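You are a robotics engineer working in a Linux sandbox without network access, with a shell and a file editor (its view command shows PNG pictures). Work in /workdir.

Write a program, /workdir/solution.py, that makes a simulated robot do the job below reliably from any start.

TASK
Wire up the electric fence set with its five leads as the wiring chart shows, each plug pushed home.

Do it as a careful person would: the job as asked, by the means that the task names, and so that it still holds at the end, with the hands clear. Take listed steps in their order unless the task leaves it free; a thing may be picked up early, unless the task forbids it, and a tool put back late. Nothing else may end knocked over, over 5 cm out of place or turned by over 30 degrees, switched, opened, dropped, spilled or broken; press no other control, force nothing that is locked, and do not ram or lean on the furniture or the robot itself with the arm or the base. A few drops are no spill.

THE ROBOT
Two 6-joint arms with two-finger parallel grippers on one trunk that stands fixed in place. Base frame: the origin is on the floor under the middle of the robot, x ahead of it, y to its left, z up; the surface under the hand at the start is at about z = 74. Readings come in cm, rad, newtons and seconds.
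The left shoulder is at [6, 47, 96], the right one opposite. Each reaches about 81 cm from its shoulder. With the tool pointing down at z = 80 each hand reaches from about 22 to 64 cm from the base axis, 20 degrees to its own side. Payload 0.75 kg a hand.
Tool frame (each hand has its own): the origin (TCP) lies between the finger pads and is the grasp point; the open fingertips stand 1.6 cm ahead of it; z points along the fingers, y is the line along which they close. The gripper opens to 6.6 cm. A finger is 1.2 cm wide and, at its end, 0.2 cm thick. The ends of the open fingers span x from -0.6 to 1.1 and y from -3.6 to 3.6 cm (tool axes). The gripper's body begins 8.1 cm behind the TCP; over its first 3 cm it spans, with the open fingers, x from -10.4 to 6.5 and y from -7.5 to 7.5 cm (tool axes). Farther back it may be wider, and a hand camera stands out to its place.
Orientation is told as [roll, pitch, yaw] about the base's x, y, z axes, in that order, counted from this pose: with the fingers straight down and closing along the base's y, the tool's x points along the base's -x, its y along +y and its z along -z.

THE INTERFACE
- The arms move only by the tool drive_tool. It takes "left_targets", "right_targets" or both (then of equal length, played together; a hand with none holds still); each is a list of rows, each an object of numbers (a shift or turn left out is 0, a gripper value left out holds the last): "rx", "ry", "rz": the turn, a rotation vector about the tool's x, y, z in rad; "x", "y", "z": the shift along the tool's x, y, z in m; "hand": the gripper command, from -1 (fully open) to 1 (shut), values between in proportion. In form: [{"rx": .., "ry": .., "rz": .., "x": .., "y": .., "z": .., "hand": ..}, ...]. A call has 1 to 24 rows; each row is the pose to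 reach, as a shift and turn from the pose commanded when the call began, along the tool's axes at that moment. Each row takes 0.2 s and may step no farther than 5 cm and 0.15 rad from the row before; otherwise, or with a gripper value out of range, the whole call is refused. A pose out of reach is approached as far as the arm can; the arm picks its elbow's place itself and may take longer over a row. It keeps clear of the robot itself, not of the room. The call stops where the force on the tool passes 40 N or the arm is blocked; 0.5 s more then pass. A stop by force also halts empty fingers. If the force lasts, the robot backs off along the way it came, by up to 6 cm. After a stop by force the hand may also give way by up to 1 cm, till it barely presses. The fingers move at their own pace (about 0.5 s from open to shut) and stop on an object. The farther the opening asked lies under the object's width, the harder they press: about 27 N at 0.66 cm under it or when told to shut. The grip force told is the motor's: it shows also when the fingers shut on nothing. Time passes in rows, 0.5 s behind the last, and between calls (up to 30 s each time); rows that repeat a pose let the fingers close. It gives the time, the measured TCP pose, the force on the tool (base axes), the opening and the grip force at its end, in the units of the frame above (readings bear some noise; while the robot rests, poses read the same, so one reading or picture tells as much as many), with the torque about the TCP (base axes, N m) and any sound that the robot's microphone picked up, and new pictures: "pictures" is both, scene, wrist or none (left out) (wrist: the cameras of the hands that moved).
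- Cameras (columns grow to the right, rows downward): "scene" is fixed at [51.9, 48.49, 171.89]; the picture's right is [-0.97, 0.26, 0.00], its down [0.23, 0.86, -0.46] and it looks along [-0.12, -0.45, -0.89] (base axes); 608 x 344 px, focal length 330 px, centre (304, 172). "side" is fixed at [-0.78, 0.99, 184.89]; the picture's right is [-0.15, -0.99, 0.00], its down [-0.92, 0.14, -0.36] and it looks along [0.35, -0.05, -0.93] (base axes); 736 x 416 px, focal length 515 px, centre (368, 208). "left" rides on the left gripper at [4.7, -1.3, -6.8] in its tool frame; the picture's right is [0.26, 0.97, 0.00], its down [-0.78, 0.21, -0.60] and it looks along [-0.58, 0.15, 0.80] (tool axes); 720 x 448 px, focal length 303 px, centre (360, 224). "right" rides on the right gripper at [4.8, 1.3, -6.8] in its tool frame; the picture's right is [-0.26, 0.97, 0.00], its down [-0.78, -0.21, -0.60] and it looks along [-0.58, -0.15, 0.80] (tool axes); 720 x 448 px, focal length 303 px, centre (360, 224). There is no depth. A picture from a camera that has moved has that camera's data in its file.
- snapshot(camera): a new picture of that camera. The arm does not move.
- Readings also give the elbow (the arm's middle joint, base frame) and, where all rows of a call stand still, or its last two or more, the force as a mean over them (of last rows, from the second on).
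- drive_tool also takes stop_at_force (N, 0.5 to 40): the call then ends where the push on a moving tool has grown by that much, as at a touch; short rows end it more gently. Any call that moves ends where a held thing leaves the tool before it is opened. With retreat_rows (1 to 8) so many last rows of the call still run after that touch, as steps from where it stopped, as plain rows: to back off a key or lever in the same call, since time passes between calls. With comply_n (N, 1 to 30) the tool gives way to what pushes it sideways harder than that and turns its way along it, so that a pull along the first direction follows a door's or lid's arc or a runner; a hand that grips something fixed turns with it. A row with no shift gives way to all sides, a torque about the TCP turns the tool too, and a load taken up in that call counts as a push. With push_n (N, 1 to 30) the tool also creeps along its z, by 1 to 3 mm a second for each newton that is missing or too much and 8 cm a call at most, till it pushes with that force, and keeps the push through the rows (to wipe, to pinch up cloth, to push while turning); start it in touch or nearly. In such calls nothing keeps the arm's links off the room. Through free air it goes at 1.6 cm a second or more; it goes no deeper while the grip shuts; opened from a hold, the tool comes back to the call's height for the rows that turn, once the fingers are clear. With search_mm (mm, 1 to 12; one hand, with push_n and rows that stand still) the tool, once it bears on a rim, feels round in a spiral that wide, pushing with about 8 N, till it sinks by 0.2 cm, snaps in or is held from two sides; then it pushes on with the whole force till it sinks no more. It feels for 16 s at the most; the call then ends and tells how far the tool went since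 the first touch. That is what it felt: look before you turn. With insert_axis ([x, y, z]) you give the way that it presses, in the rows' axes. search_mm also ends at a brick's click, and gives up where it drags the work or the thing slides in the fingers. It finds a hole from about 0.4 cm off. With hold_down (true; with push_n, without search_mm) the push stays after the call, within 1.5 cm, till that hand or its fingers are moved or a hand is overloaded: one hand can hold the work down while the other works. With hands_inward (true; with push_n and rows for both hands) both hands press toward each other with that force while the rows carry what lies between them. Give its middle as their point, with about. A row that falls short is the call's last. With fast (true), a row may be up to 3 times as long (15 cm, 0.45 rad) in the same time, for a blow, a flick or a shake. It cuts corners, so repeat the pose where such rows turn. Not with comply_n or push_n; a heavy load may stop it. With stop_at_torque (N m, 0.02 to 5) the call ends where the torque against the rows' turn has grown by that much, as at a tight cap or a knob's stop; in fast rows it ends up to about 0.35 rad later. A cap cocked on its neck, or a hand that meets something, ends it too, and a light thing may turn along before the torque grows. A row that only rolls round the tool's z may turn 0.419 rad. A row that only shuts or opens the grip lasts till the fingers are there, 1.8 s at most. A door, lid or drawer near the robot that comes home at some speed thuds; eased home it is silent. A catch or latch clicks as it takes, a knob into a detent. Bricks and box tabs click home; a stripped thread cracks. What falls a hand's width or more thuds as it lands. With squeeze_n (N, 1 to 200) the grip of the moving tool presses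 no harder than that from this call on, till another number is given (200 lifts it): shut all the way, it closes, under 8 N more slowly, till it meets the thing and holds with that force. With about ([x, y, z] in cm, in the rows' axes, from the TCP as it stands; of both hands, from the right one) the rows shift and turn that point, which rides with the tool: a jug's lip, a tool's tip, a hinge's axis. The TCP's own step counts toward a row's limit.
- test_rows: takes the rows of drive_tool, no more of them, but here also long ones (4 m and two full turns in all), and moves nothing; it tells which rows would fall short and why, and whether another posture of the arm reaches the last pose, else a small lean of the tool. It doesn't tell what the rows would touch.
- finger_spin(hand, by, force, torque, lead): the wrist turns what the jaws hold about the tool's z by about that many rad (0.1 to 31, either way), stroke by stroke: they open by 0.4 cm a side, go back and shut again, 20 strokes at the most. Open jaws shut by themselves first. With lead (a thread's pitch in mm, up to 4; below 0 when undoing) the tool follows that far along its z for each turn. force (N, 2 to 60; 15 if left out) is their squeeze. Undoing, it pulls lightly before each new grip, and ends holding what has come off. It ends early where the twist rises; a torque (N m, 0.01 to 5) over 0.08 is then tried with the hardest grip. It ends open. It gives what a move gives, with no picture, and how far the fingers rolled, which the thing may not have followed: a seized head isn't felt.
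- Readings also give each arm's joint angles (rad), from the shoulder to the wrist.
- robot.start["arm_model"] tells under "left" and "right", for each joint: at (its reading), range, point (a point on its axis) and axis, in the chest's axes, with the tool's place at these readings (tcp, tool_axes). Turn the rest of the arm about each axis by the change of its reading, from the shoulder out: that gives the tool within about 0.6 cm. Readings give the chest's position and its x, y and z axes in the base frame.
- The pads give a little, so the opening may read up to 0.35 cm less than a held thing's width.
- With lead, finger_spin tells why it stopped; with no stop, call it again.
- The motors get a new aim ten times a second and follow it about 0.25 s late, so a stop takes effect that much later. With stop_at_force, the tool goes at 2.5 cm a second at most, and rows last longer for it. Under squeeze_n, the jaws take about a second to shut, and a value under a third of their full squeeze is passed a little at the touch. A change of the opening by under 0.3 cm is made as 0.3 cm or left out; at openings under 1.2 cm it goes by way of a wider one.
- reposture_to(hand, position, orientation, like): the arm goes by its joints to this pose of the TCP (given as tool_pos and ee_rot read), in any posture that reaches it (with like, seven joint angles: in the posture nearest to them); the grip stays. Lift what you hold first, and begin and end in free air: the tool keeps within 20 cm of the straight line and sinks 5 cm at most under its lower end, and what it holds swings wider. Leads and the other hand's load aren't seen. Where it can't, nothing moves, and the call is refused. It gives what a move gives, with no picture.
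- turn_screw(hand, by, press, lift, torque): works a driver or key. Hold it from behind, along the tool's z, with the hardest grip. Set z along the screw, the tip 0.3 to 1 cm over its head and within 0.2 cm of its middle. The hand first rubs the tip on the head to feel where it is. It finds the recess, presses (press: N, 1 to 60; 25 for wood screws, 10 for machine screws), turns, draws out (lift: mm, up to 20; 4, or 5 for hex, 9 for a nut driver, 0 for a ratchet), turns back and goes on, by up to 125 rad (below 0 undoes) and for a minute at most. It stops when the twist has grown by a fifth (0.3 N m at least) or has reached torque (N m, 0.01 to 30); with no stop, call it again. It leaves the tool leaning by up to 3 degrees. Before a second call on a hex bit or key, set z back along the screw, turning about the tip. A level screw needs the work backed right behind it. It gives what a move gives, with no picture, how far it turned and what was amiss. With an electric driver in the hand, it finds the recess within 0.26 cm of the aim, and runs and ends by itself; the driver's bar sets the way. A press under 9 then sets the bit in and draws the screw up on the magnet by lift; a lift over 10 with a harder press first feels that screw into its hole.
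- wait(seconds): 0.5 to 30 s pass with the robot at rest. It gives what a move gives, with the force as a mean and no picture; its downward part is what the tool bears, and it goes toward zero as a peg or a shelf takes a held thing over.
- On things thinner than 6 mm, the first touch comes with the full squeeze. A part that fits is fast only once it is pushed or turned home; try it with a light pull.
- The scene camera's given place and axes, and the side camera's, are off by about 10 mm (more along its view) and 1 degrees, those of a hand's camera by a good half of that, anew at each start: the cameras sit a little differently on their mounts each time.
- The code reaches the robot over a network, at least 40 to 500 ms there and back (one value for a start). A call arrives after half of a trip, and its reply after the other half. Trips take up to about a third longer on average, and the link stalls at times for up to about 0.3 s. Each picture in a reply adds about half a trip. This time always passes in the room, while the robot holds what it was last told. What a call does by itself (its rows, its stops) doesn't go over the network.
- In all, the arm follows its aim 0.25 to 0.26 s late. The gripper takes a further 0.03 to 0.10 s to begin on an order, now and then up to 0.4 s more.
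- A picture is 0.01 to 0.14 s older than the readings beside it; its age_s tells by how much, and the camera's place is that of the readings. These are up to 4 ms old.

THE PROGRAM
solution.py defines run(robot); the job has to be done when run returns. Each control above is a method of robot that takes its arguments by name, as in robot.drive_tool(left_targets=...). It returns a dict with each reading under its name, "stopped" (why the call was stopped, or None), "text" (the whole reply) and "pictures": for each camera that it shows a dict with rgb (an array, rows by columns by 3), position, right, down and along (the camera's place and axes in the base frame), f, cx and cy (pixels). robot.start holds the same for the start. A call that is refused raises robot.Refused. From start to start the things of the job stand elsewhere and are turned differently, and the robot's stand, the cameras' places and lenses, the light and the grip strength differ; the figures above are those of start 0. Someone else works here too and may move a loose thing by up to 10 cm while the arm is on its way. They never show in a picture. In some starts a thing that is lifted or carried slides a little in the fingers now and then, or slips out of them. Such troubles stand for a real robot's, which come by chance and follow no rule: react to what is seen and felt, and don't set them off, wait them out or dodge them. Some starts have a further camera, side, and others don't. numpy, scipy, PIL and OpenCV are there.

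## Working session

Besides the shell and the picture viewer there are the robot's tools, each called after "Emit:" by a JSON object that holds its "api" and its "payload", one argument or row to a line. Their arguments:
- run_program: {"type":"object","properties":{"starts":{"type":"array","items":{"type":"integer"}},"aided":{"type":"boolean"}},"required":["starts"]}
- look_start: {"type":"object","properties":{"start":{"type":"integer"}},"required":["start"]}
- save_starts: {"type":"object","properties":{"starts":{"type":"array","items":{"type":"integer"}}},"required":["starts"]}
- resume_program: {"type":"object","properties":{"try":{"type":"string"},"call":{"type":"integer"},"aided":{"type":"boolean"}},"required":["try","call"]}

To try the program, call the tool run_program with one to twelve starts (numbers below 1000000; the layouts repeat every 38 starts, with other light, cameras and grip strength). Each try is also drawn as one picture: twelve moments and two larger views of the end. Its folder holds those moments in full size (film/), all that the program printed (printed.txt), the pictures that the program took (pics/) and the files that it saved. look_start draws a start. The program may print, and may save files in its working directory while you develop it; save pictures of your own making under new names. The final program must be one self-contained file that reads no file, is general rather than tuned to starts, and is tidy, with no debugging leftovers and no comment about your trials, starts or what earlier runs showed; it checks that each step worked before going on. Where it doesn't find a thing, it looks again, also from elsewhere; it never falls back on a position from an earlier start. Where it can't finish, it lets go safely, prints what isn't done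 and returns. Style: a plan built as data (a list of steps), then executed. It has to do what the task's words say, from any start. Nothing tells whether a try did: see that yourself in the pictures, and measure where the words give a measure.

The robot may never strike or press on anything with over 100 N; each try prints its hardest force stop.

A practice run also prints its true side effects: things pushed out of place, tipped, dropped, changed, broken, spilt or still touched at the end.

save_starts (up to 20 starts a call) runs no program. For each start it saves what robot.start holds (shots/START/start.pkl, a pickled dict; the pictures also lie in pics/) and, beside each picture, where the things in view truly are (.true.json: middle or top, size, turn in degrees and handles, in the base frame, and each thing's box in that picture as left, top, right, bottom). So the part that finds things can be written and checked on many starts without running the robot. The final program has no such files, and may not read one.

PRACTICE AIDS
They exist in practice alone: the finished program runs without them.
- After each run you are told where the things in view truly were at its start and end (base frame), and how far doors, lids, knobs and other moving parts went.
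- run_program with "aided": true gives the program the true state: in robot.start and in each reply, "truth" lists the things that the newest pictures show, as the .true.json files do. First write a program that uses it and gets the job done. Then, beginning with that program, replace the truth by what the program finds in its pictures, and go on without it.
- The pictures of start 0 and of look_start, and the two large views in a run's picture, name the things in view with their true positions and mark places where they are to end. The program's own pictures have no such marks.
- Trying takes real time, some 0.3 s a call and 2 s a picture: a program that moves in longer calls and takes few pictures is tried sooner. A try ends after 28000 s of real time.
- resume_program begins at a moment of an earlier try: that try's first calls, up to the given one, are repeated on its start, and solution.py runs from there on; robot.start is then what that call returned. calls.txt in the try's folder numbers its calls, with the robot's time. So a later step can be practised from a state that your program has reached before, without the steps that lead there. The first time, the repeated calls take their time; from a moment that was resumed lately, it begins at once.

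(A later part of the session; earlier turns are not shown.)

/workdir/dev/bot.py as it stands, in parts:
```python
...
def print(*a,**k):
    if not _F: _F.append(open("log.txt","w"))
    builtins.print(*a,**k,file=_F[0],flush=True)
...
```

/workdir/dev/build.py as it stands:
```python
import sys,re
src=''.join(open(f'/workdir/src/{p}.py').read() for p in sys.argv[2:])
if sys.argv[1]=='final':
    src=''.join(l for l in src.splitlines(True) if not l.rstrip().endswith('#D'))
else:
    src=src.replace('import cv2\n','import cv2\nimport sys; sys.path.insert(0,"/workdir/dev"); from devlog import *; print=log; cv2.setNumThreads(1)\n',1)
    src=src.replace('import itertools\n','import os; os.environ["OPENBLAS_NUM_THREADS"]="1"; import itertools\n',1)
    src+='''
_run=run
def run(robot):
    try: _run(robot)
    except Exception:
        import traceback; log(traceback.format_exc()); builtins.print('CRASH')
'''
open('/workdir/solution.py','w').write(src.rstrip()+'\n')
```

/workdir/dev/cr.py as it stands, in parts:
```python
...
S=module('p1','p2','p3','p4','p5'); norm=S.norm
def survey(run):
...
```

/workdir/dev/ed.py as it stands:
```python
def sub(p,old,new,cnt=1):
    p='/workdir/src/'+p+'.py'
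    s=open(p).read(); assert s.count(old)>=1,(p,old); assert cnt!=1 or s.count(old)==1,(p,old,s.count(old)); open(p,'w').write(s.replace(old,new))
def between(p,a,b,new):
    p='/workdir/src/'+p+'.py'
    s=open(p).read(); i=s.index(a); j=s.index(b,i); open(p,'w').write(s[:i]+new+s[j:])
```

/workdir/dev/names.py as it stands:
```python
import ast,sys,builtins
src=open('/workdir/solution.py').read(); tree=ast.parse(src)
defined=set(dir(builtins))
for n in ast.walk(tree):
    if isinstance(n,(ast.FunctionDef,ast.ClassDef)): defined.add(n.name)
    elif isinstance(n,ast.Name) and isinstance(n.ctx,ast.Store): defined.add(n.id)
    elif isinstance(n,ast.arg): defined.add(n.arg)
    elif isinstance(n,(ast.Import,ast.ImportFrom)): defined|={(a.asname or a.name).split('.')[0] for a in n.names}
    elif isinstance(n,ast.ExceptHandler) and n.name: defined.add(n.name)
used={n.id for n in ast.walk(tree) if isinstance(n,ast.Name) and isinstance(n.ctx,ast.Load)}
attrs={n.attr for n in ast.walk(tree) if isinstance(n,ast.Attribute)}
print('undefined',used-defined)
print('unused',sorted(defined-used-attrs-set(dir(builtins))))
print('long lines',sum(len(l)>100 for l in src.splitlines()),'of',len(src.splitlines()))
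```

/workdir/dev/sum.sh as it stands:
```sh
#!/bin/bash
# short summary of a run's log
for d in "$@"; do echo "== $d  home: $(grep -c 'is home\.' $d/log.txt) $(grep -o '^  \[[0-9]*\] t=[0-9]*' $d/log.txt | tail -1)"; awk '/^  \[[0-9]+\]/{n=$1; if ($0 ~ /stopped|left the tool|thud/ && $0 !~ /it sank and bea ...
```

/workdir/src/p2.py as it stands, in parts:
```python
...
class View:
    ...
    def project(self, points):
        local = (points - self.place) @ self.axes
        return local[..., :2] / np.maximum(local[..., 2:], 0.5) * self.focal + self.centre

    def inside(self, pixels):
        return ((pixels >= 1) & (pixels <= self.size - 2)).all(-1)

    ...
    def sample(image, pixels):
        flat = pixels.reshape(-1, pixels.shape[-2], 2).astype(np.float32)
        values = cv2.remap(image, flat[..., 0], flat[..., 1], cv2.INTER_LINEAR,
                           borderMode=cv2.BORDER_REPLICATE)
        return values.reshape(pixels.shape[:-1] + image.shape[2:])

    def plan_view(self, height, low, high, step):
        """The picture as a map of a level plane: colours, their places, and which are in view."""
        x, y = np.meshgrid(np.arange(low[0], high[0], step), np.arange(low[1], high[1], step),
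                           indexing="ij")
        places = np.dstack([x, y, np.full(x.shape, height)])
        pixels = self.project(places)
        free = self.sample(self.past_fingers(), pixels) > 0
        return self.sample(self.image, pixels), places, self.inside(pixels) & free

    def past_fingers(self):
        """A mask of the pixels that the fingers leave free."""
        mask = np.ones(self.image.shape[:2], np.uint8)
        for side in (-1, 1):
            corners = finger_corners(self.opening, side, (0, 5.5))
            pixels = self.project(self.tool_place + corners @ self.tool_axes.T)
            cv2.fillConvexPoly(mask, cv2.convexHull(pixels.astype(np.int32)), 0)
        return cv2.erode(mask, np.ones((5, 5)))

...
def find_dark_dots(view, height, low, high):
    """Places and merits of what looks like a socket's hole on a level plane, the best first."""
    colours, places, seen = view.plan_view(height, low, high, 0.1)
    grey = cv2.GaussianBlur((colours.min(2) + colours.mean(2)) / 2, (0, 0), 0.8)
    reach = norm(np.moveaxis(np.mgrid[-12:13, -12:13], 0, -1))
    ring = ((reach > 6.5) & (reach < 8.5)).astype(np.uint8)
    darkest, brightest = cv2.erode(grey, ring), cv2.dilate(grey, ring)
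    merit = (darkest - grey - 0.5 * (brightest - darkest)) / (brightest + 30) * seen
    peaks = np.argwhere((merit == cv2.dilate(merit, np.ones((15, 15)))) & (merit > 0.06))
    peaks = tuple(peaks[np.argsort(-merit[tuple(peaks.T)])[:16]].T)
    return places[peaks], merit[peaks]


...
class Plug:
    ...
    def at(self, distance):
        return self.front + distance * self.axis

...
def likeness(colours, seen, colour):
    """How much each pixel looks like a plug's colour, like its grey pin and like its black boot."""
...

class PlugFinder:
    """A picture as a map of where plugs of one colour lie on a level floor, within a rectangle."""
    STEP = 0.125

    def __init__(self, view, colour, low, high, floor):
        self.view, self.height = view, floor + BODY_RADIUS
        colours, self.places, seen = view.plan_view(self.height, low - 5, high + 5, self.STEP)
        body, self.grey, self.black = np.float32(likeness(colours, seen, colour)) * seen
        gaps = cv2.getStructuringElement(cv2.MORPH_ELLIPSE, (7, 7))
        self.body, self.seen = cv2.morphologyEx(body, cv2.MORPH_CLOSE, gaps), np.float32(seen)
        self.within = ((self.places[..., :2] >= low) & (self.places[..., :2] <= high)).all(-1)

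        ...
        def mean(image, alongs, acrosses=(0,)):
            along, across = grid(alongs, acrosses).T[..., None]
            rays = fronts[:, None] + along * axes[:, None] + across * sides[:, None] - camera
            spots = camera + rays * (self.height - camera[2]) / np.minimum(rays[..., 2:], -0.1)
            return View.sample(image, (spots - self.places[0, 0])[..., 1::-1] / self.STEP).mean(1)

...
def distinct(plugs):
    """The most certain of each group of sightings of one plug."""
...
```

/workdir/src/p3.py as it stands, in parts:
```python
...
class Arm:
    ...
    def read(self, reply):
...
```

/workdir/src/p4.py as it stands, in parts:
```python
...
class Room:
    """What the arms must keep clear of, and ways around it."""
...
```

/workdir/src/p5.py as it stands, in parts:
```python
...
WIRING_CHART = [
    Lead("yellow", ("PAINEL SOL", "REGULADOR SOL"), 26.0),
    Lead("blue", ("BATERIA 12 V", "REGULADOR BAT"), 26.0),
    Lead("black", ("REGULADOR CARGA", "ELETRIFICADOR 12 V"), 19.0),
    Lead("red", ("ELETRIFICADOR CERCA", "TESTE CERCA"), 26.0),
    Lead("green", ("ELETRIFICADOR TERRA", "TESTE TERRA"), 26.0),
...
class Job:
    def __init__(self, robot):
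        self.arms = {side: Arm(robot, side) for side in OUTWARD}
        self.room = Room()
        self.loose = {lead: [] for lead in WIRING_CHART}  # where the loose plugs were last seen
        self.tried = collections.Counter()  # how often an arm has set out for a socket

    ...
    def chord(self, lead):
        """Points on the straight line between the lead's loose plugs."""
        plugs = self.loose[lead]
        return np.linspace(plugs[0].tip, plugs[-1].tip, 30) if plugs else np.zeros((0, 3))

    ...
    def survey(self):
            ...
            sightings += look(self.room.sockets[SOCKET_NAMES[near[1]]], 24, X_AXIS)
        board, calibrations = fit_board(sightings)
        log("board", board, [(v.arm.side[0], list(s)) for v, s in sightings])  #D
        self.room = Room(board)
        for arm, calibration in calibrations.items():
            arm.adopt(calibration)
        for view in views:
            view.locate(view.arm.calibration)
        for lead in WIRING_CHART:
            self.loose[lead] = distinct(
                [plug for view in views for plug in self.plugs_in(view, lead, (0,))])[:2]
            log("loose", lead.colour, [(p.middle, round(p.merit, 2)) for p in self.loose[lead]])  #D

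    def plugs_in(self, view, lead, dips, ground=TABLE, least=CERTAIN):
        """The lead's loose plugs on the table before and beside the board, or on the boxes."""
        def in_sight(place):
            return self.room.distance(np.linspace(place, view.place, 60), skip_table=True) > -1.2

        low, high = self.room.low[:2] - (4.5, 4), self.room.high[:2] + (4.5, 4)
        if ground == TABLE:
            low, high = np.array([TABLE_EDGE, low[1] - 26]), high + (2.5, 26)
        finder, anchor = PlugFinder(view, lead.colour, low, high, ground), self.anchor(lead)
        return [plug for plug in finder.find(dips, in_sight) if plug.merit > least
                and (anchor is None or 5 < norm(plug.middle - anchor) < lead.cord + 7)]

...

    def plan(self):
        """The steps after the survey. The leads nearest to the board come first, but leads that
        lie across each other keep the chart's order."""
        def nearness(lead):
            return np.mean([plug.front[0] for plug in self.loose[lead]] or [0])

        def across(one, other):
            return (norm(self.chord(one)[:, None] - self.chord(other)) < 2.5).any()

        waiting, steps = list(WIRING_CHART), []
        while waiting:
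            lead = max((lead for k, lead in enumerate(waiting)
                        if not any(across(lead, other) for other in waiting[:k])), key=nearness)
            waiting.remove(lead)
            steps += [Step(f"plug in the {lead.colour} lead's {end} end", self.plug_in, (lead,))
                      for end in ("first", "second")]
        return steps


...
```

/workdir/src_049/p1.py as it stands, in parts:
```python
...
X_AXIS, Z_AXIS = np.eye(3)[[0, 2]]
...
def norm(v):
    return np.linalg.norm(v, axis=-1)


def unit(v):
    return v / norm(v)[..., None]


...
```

```bash
cd /workdir/dev; python - <<'EOF'
from ed import *
between('p2' if 'def plan_view' in open('../src/p2.py').read() else 'p1','    def plan_view(','    def past_fingers','''    def colours_at(self, places):
        """The colours of an array of places, and which of them are in view."""
        pixels = self.project(places)
        free = self.sample(self.past_fingers(), pixels) > 0
        return self.sample(self.image, pixels), self.inside(pixels) & free

    def plan_view(self, height, low, high, step):
        """The picture as a map of a level plane: places, their colours, and which are in view."""
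        x, y = np.meshgrid(np.arange(low[0], high[0], step), np.arange(low[1], high[1], step),
                           indexing="ij")
        places = np.dstack([x, y, np.full(x.shape, height)])
        return places, *self.colours_at(places)

''')
sub('p2','colours, places, seen = view.plan_view(','places, colours, seen = view.plan_view(')
sub('p2','colours, self.places, seen = view.plan_view(','self.places, colours, seen = view.plan_view(')
sub('p2','''class PlugFinder:''','''def cord_shows(views, colour, one, other):
    """The least share of its width that the cord between two places on the table shows anywhere.

    It is next to nothing where another cord lies on top.
    """
    across = np.outer(np.arange(-6, 6, 0.08), unit(np.cross(other - one, Z_AXIS)))
    places = np.linspace(one, other, 200)[:, None] + across
    shares = np.ma.masked_all((len(views), len(places)))
    for row, view in enumerate(views):
        colours, seen = view.colours_at(places)
        widths, whole = likeness(colours, seen, colour)[0].sum(1), seen[:, 25:-25].all(1)
        if whole.sum() > 40 and np.median(widths[whole]) > 1:
            shares[row, whole] = widths[whole] / np.median(widths[whole])
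    return np.ma.median(shares, 0).filled(1).min()


class PlugFinder:''')
sub('p5','''        self.tried = collections''','''        self.exposure = dict.fromkeys(WIRING_CHART, 0.15)  # less for a cord under another
        self.tried = collections''')
between('p5','''        for lead in WIRING_CHART:
            self.loose[lead] = distinct(''','    def plugs_in','''        for lead in WIRING_CHART:
            plugs = distinct(plug for view in views for plug in self.plugs_in(view, lead, (0,)))[:2]
            self.loose[lead] = plugs
            if len(plugs) == 2:
                shows = cord_shows(views, lead.colour, plugs[0].at(-4.5), plugs[1].at(-4.5))
                self.exposure[lead] = np.clip(shows, 0.15 if lead.colour == "black" else 0, 0.3)
            log("loose", lead.colour, [(p.middle, round(p.merit, 2)) for p in self.loose[lead]], "exposure %.2f" % self.exposure[lead])  #D

''')
between('p5','    def plan(self):','            waiting.remove(lead)','''    def plan(self):
        """The steps after the survey: the leads nearest to the board first, but one that lies
        under another only after that."""
        def nearness(lead):
            return np.mean([plug.front[0] for plug in self.loose[lead]] or [0])

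        def under(lead, other):
            close = (norm(self.chord(lead)[:, None] - self.chord(other)) < 4).any()
            return close and self.exposure[lead] < self.exposure[other] - 0.1

        waiting, steps = list(WIRING_CHART), []
        while waiting:
            lead = max((lead for lead in waiting
                        if not any(under(lead, other) for other in waiting)), key=nearness)
''')
EOF
cat > cr3.py <<'EOF'
from cr import *
for run in sorted(r for g in sys.argv[1:] for r in glob.glob('../runs/'+g)):
    V,T=survey(run); L=open(run+'/log.txt').read().split('\n')
    board=np.array(re.findall(r'-?[\d.]+',[l for l in L if l.startswith('board')][0].split(']')[0]),float)
    job=S.Job.__new__(S.Job); job.room=S.Room(board); job.loose={}; job.exposure=dict.fromkeys(S.WIRING_CHART,0.15); t=time.time()
    for lead in S.WIRING_CHART:
        plugs=S.distinct(p for v in V for p in job.plugs_in(v,lead,(0,)))[:2]; job.loose[lead]=plugs
        if len(plugs)==2: job.exposure[lead]=np.clip(S.cord_shows(V,lead.colour,plugs[0].at(-4.5),plugs[1].at(-4.5)),0.15 if lead.colour=='black' else 0,0.3)
    print(run[8:].ljust(12),' '.join('%s %d %.2f x%.0f'%(l.colour,len(job.loose[l]),job.exposure[l],np.mean([p.front[0] for p in job.loose[l]])) for l in [s.arguments[0] for s in job.plan()[::2]]),'%.0fs'%(time.time()-t),flush=True)
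EOF
export OMP_NUM_THREADS=1; python cr3.py '049_*' > o1.txt & python cr3.py '037_*' > o2.txt; wait; cat o1.txt o2.txt
```

```text
049_start14  yellow 2 0.30 x38 red 2 0.30 x35 green 2 0.00 x35 blue 2 0.30 x23 black 2 0.15 x25 14s
049_start22  red 2 0.30 x40 green 2 0.00 x39 yellow 2 0.30 x39 blue 2 0.30 x32 black 2 0.15 x26 10s
049_start25  yellow 2 0.30 x38 red 2 0.30 x37 black 2 0.30 x29 green 2 0.00 x32 blue 2 0.00 x28 12s
049_start28  yellow 2 0.30 x40 green 2 0.30 x37 blue 2 0.30 x35 black 2 0.30 x30 red 2 0.30 x29 12s
049_start31  green 2 0.30 x44 blue 2 0.30 x43 yellow 2 0.00 x44 red 2 0.30 x33 black 2 0.30 x30 15s
049_start33  yellow 2 0.30 x46 red 2 0.30 x37 black 2 0.30 x33 green 2 0.00 x39 blue 2 0.30 x28 15s
049_start37  yellow 2 0.30 x41 green 2 0.30 x39 red 2 0.00 x42 blue 2 0.30 x31 black 2 0.28 x26 14s
049_start42  yellow 2 0.30 x40 green 2 0.30 x40 blue 2 0.30 x36 black 2 0.15 x32 red 2 0.00 x33 12s
049_start44  yellow 2 0.30 x42 blue 2 0.30 x36 red 2 0.30 x35 green 2 0.00 x35 black 2 0.30 x29 13s
049_start50  yellow 2 0.30 x39 green 2 0.30 x38 red 2 0.25 x38 blue 2 0.30 x32 black 2 0.15 x25 12s
037_start0   blue 2 0.30 x44 green 2 0.30 x43 yellow 2 0.30 x39 black 2 0.30 x29 red 2 0.30 x26 13s
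037_start12  yellow 2 0.30 x40 green 2 0.30 x38 red 2 0.30 x38 blue 2 0.30 x33 black 2 0.30 x25 16s
037_start15  yellow 2 0.30 x37 green 2 0.30 x37 red 2 0.30 x29 blue 2 0.30 x25 black 2 0.22 x23 13s
037_start20  yellow 2 0.30 x40 green 2 0.30 x39 red 2 0.30 x31 black 2 0.17 x29 blue 2 0.12 x29 13s
037_start23  green 2 0.30 x44 yellow 2 0.30 x40 red 2 0.30 x32 blue 2 0.30 x29 black 2 0.30 x26 12s
037_start3   yellow 2 0.30 x39 green 2 0.30 x38 red 2 0.30 x33 black 2 0.30 x28 blue 2 0.30 x23 12s
037_start30  yellow 2 0.30 x40 green 2 0.30 x39 red 2 0.30 x35 blue 2 0.30 x30 black 2 0.30 x29 11s
037_start4   yellow 2 0.30 x40 green 2 0.30 x40 blue 2 0.30 x36 black 2 0.30 x32 red 2 0.00 x33 14s
037_start6   yellow 2 0.30 x42 blue 2 0.30 x36 red 2 0.30 x35 green 2 0.00 x35 black 2 0.30 x29 9s
037_start9   green 2 0.30 x39 yellow 2 0.30 x38 red 2 0.30 x36 blue 2 0.30 x28 black 2 0.30 x26 12s
```

```bash
cd /workdir; python dev/build.py final p1 p2 p3 p4 p5 && python dev/names.py; python dev/build.py dev p1 p2 p3 p4 p5; rm -rf src_050; cp -r src src_050
```

```text
undefined set()
unused ['_', '__init__']
long lines 0 of 1677
```

Emit:
{"api": "run_program", "payload": {
  "starts": [31,33,25,1,2,5,7,8,10,11,13,16],
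  "aided": true
}}

```text
start 31: the program ran to its end; ended at 1080 s after 644 calls; force stops 0; side effects: none; picture: runs/050_start31/film.png
truly, at the start (base frame, cm): yellow lead middle [45.4, 20.8, 74.3]; yellow jack plug middle [42.4, 38.0, 74.7], turned -167.0 degrees; yellow jack plug middle [45.7, 3.1, 74.7], turned 178.0 degrees; blue lead middle [43.7, 23.5, 74.4]; blue jack plug middle [47.4, 40.4, 74.7], turned 176.0 degrees; blue jack plug middle [38.0, 6.9, 74.7], turned 164.0 degrees; black lead middle [30.7, -3.7, 74.3]; black jack plug middle [32.3, 10.4, 74.7], turned 173.0 degrees; black jack plug middle [29.1, -17.8, 74.7], turned 173.0 degrees; red lead middle [33.3, -25.5, 74.3]; red jack plug middle [35.8, -7.9, 74.7], turned 172.0 degrees; red jack plug middle [30.8, -43.0, 74.7], turned 172.0 degrees; green lead middle [44.7, -24.9, 74.3]; green jack plug middle [45.2, -7.2, 74.7], turned 178.0 degrees; green jack plug middle [44.2, -42.6, 74.7], turned 178.0 degrees; wiring chart middle [73.6, -18.0, 87.4], turned -87.0 degrees
truly, at the end (base frame, cm): yellow lead middle [55.4, 21.6, 88.7]; yellow jack plug middle [55.0, 32.5, 80.5], turned -91.0 degrees; yellow jack plug middle [55.0, 11.2, 80.5], turned 28.0 degrees; blue lead middle [56.6, 15.4, 89.0]; blue jack plug middle [55.0, 22.0, 80.5], turned -19.0 degrees; blue jack plug middle [55.0, 6.0, 80.5], turned 85.0 degrees; black lead middle [56.7, -3.8, 88.5]; black jack plug middle [55.0, 0.8, 80.5], turned -67.0 degrees; black jack plug middle [55.0, -8.3, 80.5], turned 75.0 degrees; red lead middle [56.9, -23.6, 89.3]; red jack plug middle [55.0, -15.0, 80.5], turned -79.0 degrees; red jack plug middle [55.0, -31.5, 80.5], turned 37.0 degrees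; green lead middle [57.2, -29.3, 89.2]; green jack plug middle [55.0, -20.7, 80.5], turned -93.0 degrees; green jack plug middle [55.0, -37.5, 80.5], turned 52.0 degrees

start 33: the program ran to its end; ended at 1055 s after 688 calls; force stops 0; side effects: none; picture: runs/050_start33/film.png
truly, at the start (base frame, cm): yellow lead middle [45.4, 16.8, 74.3]; yellow jack plug middle [46.6, 34.5, 74.7], turned 176.0 degrees; yellow jack plug middle [44.2, -0.9, 74.7], turned 176.0 degrees; blue lead middle [27.4, 5.3, 74.3]; blue jack plug middle [27.4, 22.9, 74.7], turned 180.0 degrees; blue jack plug middle [27.3, -12.4, 74.7], turned 180.0 degrees; black lead middle [32.4, 0.3, 74.3]; black jack plug middle [33.3, 14.5, 74.7], turned 176.0 degrees; black jack plug middle [31.4, -13.9, 74.7], turned 176.0 degrees; red lead middle [35.7, -27.0, 74.4]; red jack plug middle [39.0, -9.5, 74.7], turned 164.0 degrees; red jack plug middle [33.7, -44.7, 74.7], turned 172.0 degrees; green lead middle [39.3, -26.2, 74.3]; green jack plug middle [35.2, -9.1, 74.7], turned -172.0 degrees; green jack plug middle [42.9, -43.6, 74.7], turned -173.0 degrees
truly, at the end (base frame, cm): yellow lead middle [56.1, 17.4, 88.2]; yellow jack plug middle [55.0, 27.5, 80.5], turned -39.0 degrees; yellow jack plug middle [55.0, 6.2, 80.5], turned 100.0 degrees; blue lead middle [54.8, 10.6, 88.9]; blue jack plug middle [55.0, 17.0, 80.5], turned -23.0 degrees; blue jack plug middle [55.0, 1.0, 80.5], turned 69.0 degrees; black lead middle [56.2, -7.2, 87.5]; black jack plug middle [55.0, -4.2, 80.5], turned -24.0 degrees; black jack plug middle [55.0, -13.3, 80.5], turned 84.0 degrees; red lead middle [56.6, -28.5, 89.6]; red jack plug middle [55.0, -20.0, 80.5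], turned -94.0 degrees; red jack plug middle [55.0, -36.5, 80.5], turned 34.0 degrees; green lead middle [55.7, -32.9, 89.0]; green jack plug middle [55.0, -25.7, 80.5], turned 4.0 degrees; green jack plug middle [55.0, -42.5, 80.5], turned 86.0 degrees

start 25: the program ran to its end; ended at 970 s after 607 calls; force stops 0; side effects: none; picture: runs/050_start25/film.png
truly, at the start (base frame, cm): yellow lead middle [38.3, 19.3, 74.3]; yellow jack plug middle [39.2, 37.0, 74.7], turned 177.0 degrees; yellow jack plug middle [37.4, 1.6, 74.7], turned 177.0 degrees; blue lead middle [28.8, 14.6, 74.3]; blue jack plug middle [25.7, 31.9, 74.7], turned -173.0 degrees; blue jack plug middle [30.0, -3.2, 74.7], turned -173.0 degrees; black lead middle [28.1, -7.0, 74.3]; black jack plug middle [28.6, 7.3, 74.7], turned 179.0 degrees; black jack plug middle [28.1, -21.1, 74.7], turned 179.0 degrees; red lead middle [37.2, -41.1, 74.3]; red jack plug middle [33.8, -23.7, 74.7], turned -169.0 degrees; red jack plug middle [40.6, -58.4, 74.7], turned -169.0 degrees; green lead middle [30.9, -26.7, 74.3]; green jack plug middle [34.9, -9.4, 74.7], turned 168.0 degrees; green jack plug middle [27.9, -44.1, 74.7], turned 168.0 degrees
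truly, at the end (base frame, cm): yellow lead middle [50.7, 17.6, 88.0]; yellow jack plug middle [50.0, 27.5, 80.5], turned -22.0 degrees; yellow jack plug middle [50.0, 6.2, 80.5], turned 96.0 degrees; blue lead middle [49.1, 9.0, 89.8]; blue jack plug middle [50.0, 17.0, 80.5], turned -78.0 degrees; blue jack plug middle [50.0, 1.0, 80.5], turned 5.0 degrees; black lead middle [51.7, -8.4, 88.3]; black jack plug middle [50.0, -4.2, 80.5], turned -83.0 degrees; black jack plug middle [50.0, -13.3, 80.5], turned 127.0 degrees; red lead middle [51.7, -29.3, 89.0]; red jack plug middle [50.0, -20.0, 80.5], turned -84.0 degrees; red jack plug middle [50.0, -36.5, 80.5], turned 74.0 degrees; green lead middle [50.8, -33.0, 89.1]; green jack plug middle [50.0, -25.7, 80.5], turned -15.0 degrees; green jack plug middle [50.0, -42.5, 80.5], turned 76.0 degrees

start 1: the program ran to its end; ended at 1146 s after 692 calls; force stops 0; side effects: none; picture: runs/050_start1/film.png
truly, at the start (base frame, cm): yellow lead middle [40.0, 24.3, 74.3]; yellow jack plug middle [43.1, 41.8, 74.7], turned 170.0 degrees; yellow jack plug middle [36.9, 6.9, 74.7], turned 170.0 degrees; blue lead middle [31.0, 11.4, 74.3]; blue jack plug middle [32.7, 29.0, 74.7], turned 174.0 degrees; blue jack plug middle [29.2, -6.2, 74.7], turned 174.0 degrees; black lead middle [25.8, 1.8, 74.3]; black jack plug middle [27.8, 15.9, 74.7], turned 172.0 degrees; black jack plug middle [23.7, -12.2, 74.7], turned 172.0 degrees; red lead middle [32.0, -22.1, 74.3]; red jack plug middle [33.5, -4.5, 74.7], turned 175.0 degrees; red jack plug middle [30.6, -39.8, 74.7], turned 175.0 degrees; green lead middle [38.7, -27.8, 74.3]; green jack plug middle [40.4, -10.2, 74.7], turned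 174.0 degrees; green jack plug middle [37.0, -45.4, 74.7], turned 174.0 degrees
truly, at the end (base frame, cm): yellow lead middle [50.7, 22.3, 88.2]; yellow jack plug middle [50.0, 32.5, 80.5], turned -31.0 degrees; yellow jack plug middle [50.0, 11.2, 80.5], turned 96.0 degrees; blue lead middle [52.0, 15.2, 88.7]; blue jack plug middle [50.0, 22.0, 80.5], turned -37.0 degrees; blue jack plug middle [50.0, 6.0, 80.5], turned 83.0 degrees; black lead middle [52.0, -4.0, 88.1]; black jack plug middle [50.0, 0.8, 80.5], turned -82.0 degrees; black jack plug middle [50.0, -8.3, 80.5], turned 58.0 degrees; red lead middle [52.1, -23.6, 89.0]; red jack plug middle [50.0, -15.0, 80.5], turned -81.0 degrees; red jack plug middle [50.0, -31.5, 80.5], turned 31.0 degrees; green lead middle [52.3, -29.4, 89.1]; green jack plug middle [50.0, -20.7, 80.5], turned -97.0 degrees; green jack plug middle [50.0, -37.5, 80.5], turned 50.0 degrees

start 2: the program ran to its end; ended at 1031 s after 660 calls; force stops 0; side effects: none; picture: runs/050_start2/film.png
truly, at the start (base frame, cm): yellow lead middle [39.6, 14.6, 74.3]; yellow jack plug middle [41.6, 32.2, 74.7], turned 174.0 degrees; yellow jack plug middle [37.7, -3.0, 74.7], turned 174.0 degrees; blue lead middle [32.7, 16.7, 74.3]; blue jack plug middle [31.5, 34.3, 74.7], turned -176.0 degrees; blue jack plug middle [33.9, -1.0, 74.7], turned -176.0 degrees; black lead middle [25.4, -16.5, 74.3]; black jack plug middle [22.8, -2.6, 74.7], turned -169.0 degrees; black jack plug middle [28.1, -30.5, 74.7], turned -169.0 degrees; red lead middle [29.0, -31.9, 74.3]; red jack plug middle [30.9, -14.3, 74.7], turned 174.0 degrees; red jack plug middle [27.1, -49.5, 74.7], turned 174.0 degrees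; green lead middle [42.4, -23.1, 74.3]; green jack plug middle [42.4, -5.5, 74.7], turned -180.0 degrees; green jack plug middle [42.4, -40.8, 74.7], turned -180.0 degrees
truly, at the end (base frame, cm): yellow lead middle [50.4, 17.6, 87.9]; yellow jack plug middle [50.0, 27.5, 80.5], turned -55.0 degrees; yellow jack plug middle [50.0, 6.2, 80.5], turned 101.0 degrees; blue lead middle [50.2, 10.4, 89.1]; blue jack plug middle [50.0, 17.0, 80.5], turned -19.0 degrees; blue jack plug middle [50.0, 1.0, 80.5], turned 82.0 degrees; black lead middle [52.0, -7.4, 86.9]; black jack plug middle [50.0, -4.2, 80.5], turned -58.0 degrees; black jack plug middle [50.0, -13.3, 80.5], turned 78.0 degrees; red lead middle [51.8, -29.7, 85.1]; red jack plug middle [50.0, -20.0, 80.5], turned -80.0 degrees; red jack plug middle [50.0, -36.5, 80.5], turned -8.0 degrees; green lead middle [49.8, -33.1, 89.2]; green jack plug middle [50.0, -25.7, 80.5], turned 29.0 degrees; green jack plug middle [50.0, -42.5, 80.5], turned 81.0 degrees

start 5: the program ran to its end; ended at 931 s after 593 calls; force stops 0; side effects: none; picture: runs/050_start5/film.png
truly, at the start (base frame, cm): yellow lead middle [38.7, 13.8, 74.3]; yellow jack plug middle [36.3, 31.4, 74.7], turned -172.0 degrees; yellow jack plug middle [41.1, -3.7, 74.7], turned -172.0 degrees; blue lead middle [31.5, 10.0, 74.3]; blue jack plug middle [29.5, 27.5, 74.7], turned -174.0 degrees; blue jack plug middle [33.4, -7.6, 74.7], turned -174.0 degrees; black lead middle [25.9, -21.3, 74.3]; black jack plug middle [27.4, -7.2, 74.7], turned 174.0 degrees; black jack plug middle [24.5, -35.4, 74.7], turned 174.0 degrees; red lead middle [27.8, -35.3, 74.3]; red jack plug middle [32.1, -18.2,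 74.7], turned 166.0 degrees; red jack plug middle [23.5, -52.5, 74.7], turned 166.0 degrees; green lead middle [40.6, -34.2, 74.3]; green jack plug middle [40.6, -16.5, 74.7], turned -180.0 degrees; green jack plug middle [40.6, -51.9, 74.7], turned 180.0 degrees; wiring chart middle [73.3, -25.0, 87.4], turned -84.0 degrees
truly, at the end (base frame, cm): yellow lead middle [50.7, 11.5, 88.6]; yellow jack plug middle [50.0, 22.5, 80.5], turned -91.0 degrees; blue lead middle [50.6, 5.5, 88.9]; blue jack plug middle [50.0, 12.0, 80.5], turned -5.0 degrees; blue jack plug middle [50.0, -4.0, 80.5], turned 71.0 degrees; black lead middle [52.3, -13.3, 88.1]; black jack plug middle [50.0, -9.2, 80.5], turned -79.0 degrees; black jack plug middle [50.0, -18.3, 80.5], turned 111.0 degrees; red lead middle [52.4, -33.8, 88.9]; red jack plug middle [50.0, -25.0, 80.5], turned -80.0 degrees; red jack plug middle [50.0, -41.5, 80.5], turned 22.0 degrees; green lead middle [52.8, -39.2, 88.9]; green jack plug middle [50.0, -30.7, 80.5], turned -92.0 degrees; green jack plug middle [50.0, -47.5, 80.5], turned 48.0 degrees

start 7: the program ran to its end; ended at 1036 s after 642 calls; force stops 0; side effects: none; picture: runs/050_start7/film.png
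truly, at the start (base frame, cm): yellow lead middle [51.5, 10.8, 74.3]; yellow jack plug middle [51.7, 28.5, 74.7], turned 179.0 degrees; yellow jack plug middle [51.2, -6.9, 74.7], turned 179.0 degrees; blue lead middle [44.8, 11.8, 74.3]; blue jack plug middle [46.7, 29.4, 74.7], turned 174.0 degrees; blue jack plug middle [42.8, -5.8, 74.7], turned 174.0 degrees; black lead middle [35.8, -20.8, 74.3]; black jack plug middle [37.2, -6.6, 74.7], turned 174.0 degrees; black jack plug middle [34.4, -34.9, 74.7], turned 174.0 degrees; red lead middle [40.5, -34.9, 74.3]; red jack plug middle [43.7, -17.4, 74.7], turned 170.0 degrees; red jack plug middle [37.3, -52.3, 74.7], turned 170.0 degrees; green lead middle [46.2, -39.2, 74.3]; green jack plug middle [50.4, -22.0, 74.7], turned 166.0 degrees; green jack plug middle [42.1, -56.4, 74.7], turned 166.0 degrees
truly, at the end (base frame, cm): yellow lead middle [60.9, 11.5, 88.5]; yellow jack plug middle [60.0, 22.5, 80.5], turned -94.0 degrees; yellow jack plug middle [60.0, 1.2, 80.5], turned 14.0 degrees; blue lead middle [56.9, 4.9, 88.6]; blue jack plug middle [60.0, 12.0, 80.5], turned -121.0 degrees; blue jack plug middle [60.0, -4.0, 80.5], turned 21.0 degrees; black lead middle [61.1, -14.8, 88.2]; black jack plug middle [60.0, -9.2, 80.5], turned -134.0 degrees; black jack plug middle [60.0, -18.3, 80.5], turned 58.0 degrees; red lead middle [61.2, -33.4, 89.7]; red jack plug middle [60.0, -25.0, 80.5], turned -102.0 degrees; red jack plug middle [60.0, -41.5, 80.5], turned 30.0 degrees; green lead middle [61.3, -39.4, 89.6]; green jack plug middle [60.0, -30.7, 80.5], turned -94.0 degrees; green jack plug middle [60.0, -47.5, 80.5], turned 74.0 degrees

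start 8: the program ran to its end; ended at 1386 s after 700 calls; force stops 0; side effects: none; picture: runs/050_start8/film.png
truly, at the start (base frame, cm): yellow lead middle [43.3, 19.9, 74.3]; yellow jack plug middle [44.9, 37.5, 74.7], turned 175.0 degrees; yellow jack plug middle [41.7, 2.3, 74.7], turned 175.0 degrees; blue lead middle [35.6, 19.5, 74.3]; blue jack plug middle [33.3, 37.1, 74.7], turned -173.0 degrees; blue jack plug middle [37.9, 2.0, 74.7], turned -173.0 degrees; black lead middle [30.2, -6.8, 74.3]; black jack plug middle [32.5, 7.2, 74.7], turned 171.0 degrees; black jack plug middle [27.9, -20.8, 74.7], turned 171.0 degrees; red lead middle [39.6, -25.4, 74.3]; red jack plug middle [39.4, -7.7, 74.7], turned -179.0 degrees; red jack plug middle [39.9, -43.1, 74.7], turned -179.0 degrees; green lead middle [44.9, -26.3, 74.3]; green jack plug middle [46.4, -8.7, 74.7], turned 175.0 degrees; green jack plug middle [43.4, -43.9, 74.7], turned 175.0 degrees
truly, at the end (base frame, cm): yellow lead middle [55.8, 22.4, 88.0]; yellow jack plug middle [55.0, 32.5, 80.5], turned -21.0 degrees; yellow jack plug middle [55.0, 11.2, 80.5], turned 95.0 degrees; blue lead middle [57.4, 15.2, 88.4]; blue jack plug middle [55.0, 22.0, 80.5], turned -40.0 degrees; blue jack plug middle [55.0, 6.0, 80.5], turned 80.0 degrees; black lead middle [56.5, -3.9, 88.5]; black jack plug middle [55.0, 0.8, 80.5], turned -67.0 degrees; black jack plug middle [55.0, -8.3, 80.5], turned 41.0 degrees; red lead middle [56.2, -23.7, 89.7]; red jack plug middle [55.0, -15.0, 80.5], turned -86.0 degrees; red jack plug middle [55.0, -31.5, 80.5], turned 39.0 degrees; green lead middle [56.4, -29.7, 89.6]; green jack plug middle [55.0, -20.7, 80.5], turned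 -94.0 degrees; green jack plug middle [55.0, -37.5, 80.5], turned 23.0 degrees

start 10: the program ran to its end; ended at 1165 s after 612 calls; force stops 0; side effects: none; picture: runs/050_start10/film.png
truly, at the start (base frame, cm): yellow lead middle [41.1, 14.6, 74.3]; yellow jack plug middle [42.3, 32.3, 74.7], turned 176.0 degrees; yellow jack plug middle [39.9, -3.0, 74.7], turned 176.0 degrees; blue lead middle [32.1, 19.5, 74.3]; blue jack plug middle [29.2, 36.9, 74.7], turned -171.0 degrees; blue jack plug middle [35.0, 2.0, 74.7], turned -171.0 degrees; black lead middle [27.3, -12.8, 74.3]; black jack plug middle [24.8, 1.1, 74.7], turned -170.0 degrees; black jack plug middle [29.8, -26.8, 74.7], turned -170.0 degrees; red lead middle [37.1, -40.4, 74.3]; red jack plug middle [36.4, -22.8, 74.7], turned -178.0 degrees; red jack plug middle [37.8, -58.1, 74.7], turned -178.0 degrees; green lead middle [34.1, -27.0, 74.3]; green jack plug middle [31.5, -9.5, 74.7], turned -172.0 degrees; green jack plug middle [36.6, -44.5, 74.7], turned -172.0 degrees
truly, at the end (base frame, cm): yellow lead middle [50.4, 17.4, 88.2]; yellow jack plug middle [50.0, 27.5, 80.5], turned -38.0 degrees; yellow jack plug middle [50.0, 6.2, 80.5], turned 95.0 degrees; blue lead middle [50.1, 10.4, 89.1]; blue jack plug middle [50.0, 17.0, 80.5], turned -17.0 degrees; blue jack plug middle [50.0, 1.0, 80.5], turned 79.0 degrees; black lead middle [50.8, -7.4, 87.9]; black jack plug middle [50.0, -4.2, 80.5], turned -79.0 degrees; black jack plug middle [50.0, -13.3, 80.5], turned 91.0 degrees; red lead middle [51.5, -30.1, 89.1]; red jack plug middle [50.0, -20.0, 80.5], turned -81.0 degrees; red jack plug middle [50.0, -36.5, 80.5], turned 7.0 degrees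; green lead middle [48.8, -33.4, 89.2]; green jack plug middle [50.0, -25.7, 80.5], turned -6.0 degrees; green jack plug middle [50.0, -42.5, 80.5], turned 71.0 degrees

start 11: the program ran to its end; ended at 1747 s after 1120 calls; force stops 0; side effects: none; picture: runs/050_start11/film.png
truly, at the start (base frame, cm): yellow lead middle [50.4, 10.6, 74.3]; yellow jack plug middle [49.4, 28.3, 74.7], turned -177.0 degrees; yellow jack plug middle [51.4, -7.1, 74.7], turned -177.0 degrees; blue lead middle [46.0, 9.1, 74.3]; blue jack plug middle [45.4, 26.7, 74.7], turned -178.0 degrees; blue jack plug middle [46.6, -8.6, 74.7], turned -178.0 degrees; black lead middle [35.2, -7.2, 74.3]; black jack plug middle [33.2, 6.8, 74.7], turned -172.0 degrees; black jack plug middle [37.3, -21.3, 74.7], turned -172.0 degrees; red lead middle [42.9, -31.6, 74.3]; red jack plug middle [42.2, -13.9, 74.7], turned -178.0 degrees; red jack plug middle [43.7, -49.2, 74.7], turned -178.0 degrees; green lead middle [51.4, -39.5, 74.3]; green jack plug middle [50.5, -21.9, 74.7], turned -177.0 degrees; green jack plug middle [52.4, -57.2, 74.7], turned -177.0 degrees
truly, at the end (base frame, cm): yellow lead middle [60.7, 11.4, 88.5]; yellow jack plug middle [60.0, 22.5, 80.5], turned -75.0 degrees; yellow jack plug middle [60.0, 1.2, 80.5], turned -20.0 degrees; blue lead middle [57.1, 4.6, 88.6]; blue jack plug middle [60.0, 12.0, 80.5], turned -99.0 degrees; blue jack plug middle [60.0, -4.0, 80.5], turned 60.0 degrees; black lead middle [62.0, -13.5, 88.1]; black jack plug middle [60.0, -9.2, 80.5], turned -95.0 degrees; black jack plug middle [60.0, -18.3, 80.5], turned 129.0 degrees; red lead middle [61.3, -33.9, 89.6]; red jack plug middle [60.0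, -25.0, 80.5], turned -91.0 degrees; red jack plug middle [60.0, -41.5, 80.5], turned 22.0 degrees; green lead middle [61.2, -41.7, 84.8]; green jack plug middle [60.0, -30.7, 80.5], turned -107.0 degrees; green jack plug middle [60.0, -47.5, 80.5], turned -85.0 degrees

start 13: the program ran to its end; ended at 939 s after 593 calls; force stops 0; side effects: none; picture: runs/050_start13/film.png
truly, at the start (base frame, cm): yellow lead middle [30.9, 2.8, 74.3]; yellow jack plug middle [33.2, 20.3, 74.7], turned 173.0 degrees; yellow jack plug middle [28.6, -14.8, 74.7], turned 173.0 degrees; blue lead middle [42.9, 9.3, 74.3]; blue jack plug middle [39.3, 26.6, 74.7], turned -168.0 degrees; blue jack plug middle [46.4, -8.1, 74.7], turned -168.0 degrees; black lead middle [31.3, -16.2, 74.3]; black jack plug middle [31.6, -1.9, 74.7], turned 175.0 degrees; black jack plug middle [32.3, -30.3, 74.7], turned -175.0 degrees; red lead middle [36.6, -38.7, 74.3]; red jack plug middle [40.1, -21.3, 74.7], turned 168.0 degrees; red jack plug middle [33.1, -56.0, 74.7], turned 168.0 degrees; green lead middle [46.7, -41.5, 74.3]; green jack plug middle [46.6, -23.9, 74.7], turned -180.0 degrees; green jack plug middle [46.9, -59.3, 74.7], turned -180.0 degrees
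truly, at the end (base frame, cm): yellow lead middle [55.1, 11.5, 88.6]; yellow jack plug middle [55.0, 1.2, 80.5], turned 20.0 degrees; blue lead middle [55.4, 4.2, 89.9]; blue jack plug middle [55.0, 12.0, 80.5], turned -86.0 degrees; blue jack plug middle [55.0, -4.0, 80.5], turned 34.0 degrees; black lead middle [56.6, -13.7, 88.5]; black jack plug middle [55.0, -9.2, 80.5], turned -82.0 degrees; black jack plug middle [55.0, -18.3, 80.5], turned 77.0 degrees; red lead middle [56.7, -33.9, 89.5]; red jack plug middle [55.0, -25.0, 80.5], turned -85.0 degrees; red jack plug middle [55.0, -41.5, 80.5], turned 23.0 degrees; green lead middle [56.2, -37.6, 89.1]; green jack plug middle [55.0, -30.7, 80.5], turned -69.0 degrees; green jack plug middle [55.0, -47.5, 80.5], turned 120.0 degrees

start 16: the program ran to its end; ended at 1174 s after 678 calls; force stops 0; side effects: none; picture: runs/050_start16/film.png
truly, at the start (base frame, cm): yellow lead middle [37.2, 5.3, 74.3]; yellow jack plug middle [37.6, 23.0, 74.7], turned 179.0 degrees; yellow jack plug middle [36.9, -12.4, 74.7], turned 179.0 degrees; blue lead middle [28.4, 2.7, 74.3]; blue jack plug middle [32.5, 19.8, 74.7], turned 166.0 degrees; blue jack plug middle [24.2, -14.6, 74.7], turned 166.0 degrees; black lead middle [29.0, -27.1, 74.3]; black jack plug middle [29.8, -13.0, 74.7], turned 176.0 degrees; black jack plug middle [28.1, -41.3, 74.7], turned 176.0 degrees; red lead middle [32.9, -41.2, 74.3]; red jack plug middle [33.6, -23.5, 74.7], turned 178.0 degrees; red jack plug middle [32.2, -58.9, 74.7], turned 178.0 degrees; green lead middle [39.3, -40.3, 74.3]; green jack plug middle [39.3, -22.6, 74.7], turned 180.0 degrees; green jack plug middle [39.3, -58.0, 74.7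], turned 180.0 degrees; wiring chart middle [71.0, -19.9, 87.4], turned -93.0 degrees
truly, at the end (base frame, cm): yellow lead middle [51.0, 6.4, 88.6]; yellow jack plug middle [50.0, 17.5, 80.5], turned -92.0 degrees; yellow jack plug middle [50.0, -3.8, 80.5], turned 28.0 degrees; blue lead middle [49.7, -1.1, 89.9]; blue jack plug middle [50.0, 7.0, 80.5], turned -92.0 degrees; blue jack plug middle [50.0, -9.0, 80.5], turned 25.0 degrees; black lead middle [52.4, -18.3, 87.9]; black jack plug middle [50.0, -14.2, 80.5], turned -81.0 degrees; black jack plug middle [50.0, -23.3, 80.5], turned 110.0 degrees; red lead middle [51.5, -38.8, 89.6]; red jack plug middle [50.0, -30.0, 80.5], turned -87.0 degrees; red jack plug middle [50.0, -46.5, 80.5], turned 25.0 degrees; green lead middle [52.0, -44.3, 89.3]; green jack plug middle [50.0, -35.7, 80.5], turned -107.0 degrees; green jack plug middle [50.0, -52.5, 80.5], turned 90.0 degrees
```

```bash
cd /workdir; dev/sum.sh runs/050_*
```

```text
== runs/050_start1  home: 10   [692] t=1146
[115]  yellow lead's second end: the plug has shifted in the fingers.
[423] red TESTE CERCA gap 0.29 0.67 1
== runs/050_start10  home: 10   [612] t=1165
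== runs/050_start11  home: 10   [1120] t=1747
[68] green ELETRIFICADOR TERRA gap 0.54 0.81 0
[171]  green lead's second end: the green plug does not sit well in the fingers.
[226]  green lead's second end: the socket does not show.
[290]  green lead's second end: the plug has shifted in the fingers.
[412] yellow REGULADOR SOL gap 0.32 0.74 1
[689]  red lead's second end: the socket does not show.
[760] stopped in row 1 (right hand): the held thing left the tool; the commanded pose is now the measured one stoppe
[775]  red lead's second end: the red plug does not sit well in the fingers.
[874]  red lead's second end: the plug has shifted in the fingers.
[875]   [875] t=1344 r n=19 p=[ 32.47  -7.74 104.31] e=[-0.15 -0.14  0.51] F=[-5 -7 -5] w=1.13 q=[0.97 0.46 0.97 0.0
[994]  green lead's second end: the green plug is no longer where it lay.
== runs/050_start13  home: 10   [593] t=939
== runs/050_start16  home: 10   [678] t=1174
[122]  green lead's second end: the plug has shifted in the fingers.
== runs/050_start2  home: 10   [660] t=1031
== runs/050_start25  home: 10   [607] t=970
== runs/050_start31  home: 10   [644] t=1080
[149] green TESTE TERRA gap 0.38 0.67 1
== runs/050_start33  home: 10   [688] t=1056
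[518]  green lead's second end: the green plug does not sit well in the fingers.
== runs/050_start5  home: 10   [593] t=931
== runs/050_start7  home: 10   [642] t=1036
[132] yellow REGULADOR SOL gap 0.12 0.85 1
[546] black REGULADOR CARGA gap 2.05 0.67 0
== runs/050_start8  home: 10   [700] t=1386
[154]  green lead's second end: the green plug does not sit well in the fingers.
```

```bash
cd /workdir; for s in 5 13; do grep -A1 "^   gap " runs/050_start$s/log.txt | grep -v "^--" | cut -c1-260 | head -8; done; cat runs/050_start11/printed.txt
```

```text
   gap -0.00 support 0.88 snap 1 hole [ 49.54 -31.14  80.14]
   truth [('gre', [50.0, -30.7, 80.5], -92.0, 0)]
   gap -0.00 support 0.73 snap 1 hole [ 49.38 -47.94  80.19]
   truth [('gre', [50.0, -47.5, 80.5], 48.0, 1)]
   gap 0.01 support 0.84 snap 1 hole [50.23 22.08 80.18]
   truth [('yel', [50.0, 22.5, 80.5], -91.0, 0)]
   gap -0.00 support 0.86 snap 1 hole [49.94  0.81 80.22]
   truth [('yel', [50.0, 1.2, 80.5], 27.0, 0)]
   gap 0.00 support 0.70 snap 1 hole [ 55.6  -47.31  80.28]
   truth [('gre', [55.0, -47.5, 80.5], 120.0, 0)]
   gap -0.00 support 0.77 snap 1 hole [ 55.55 -30.66  80.29]
   truth [('gre', [55.0, -30.7, 80.5], -69.0, 0)]
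   gap 0.02 support 0.85 snap 1 hole [55.45 12.12 80.28]
   truth [('blu', [55.0, 12.0, 80.5], -86.0, 0)]
   gap 0.01 support 0.78 snap 1 hole [55.49 -3.98 80.2 ]
   truth [('blu', [55.0, -4.0, 80.5], 34.0, 0)]
```

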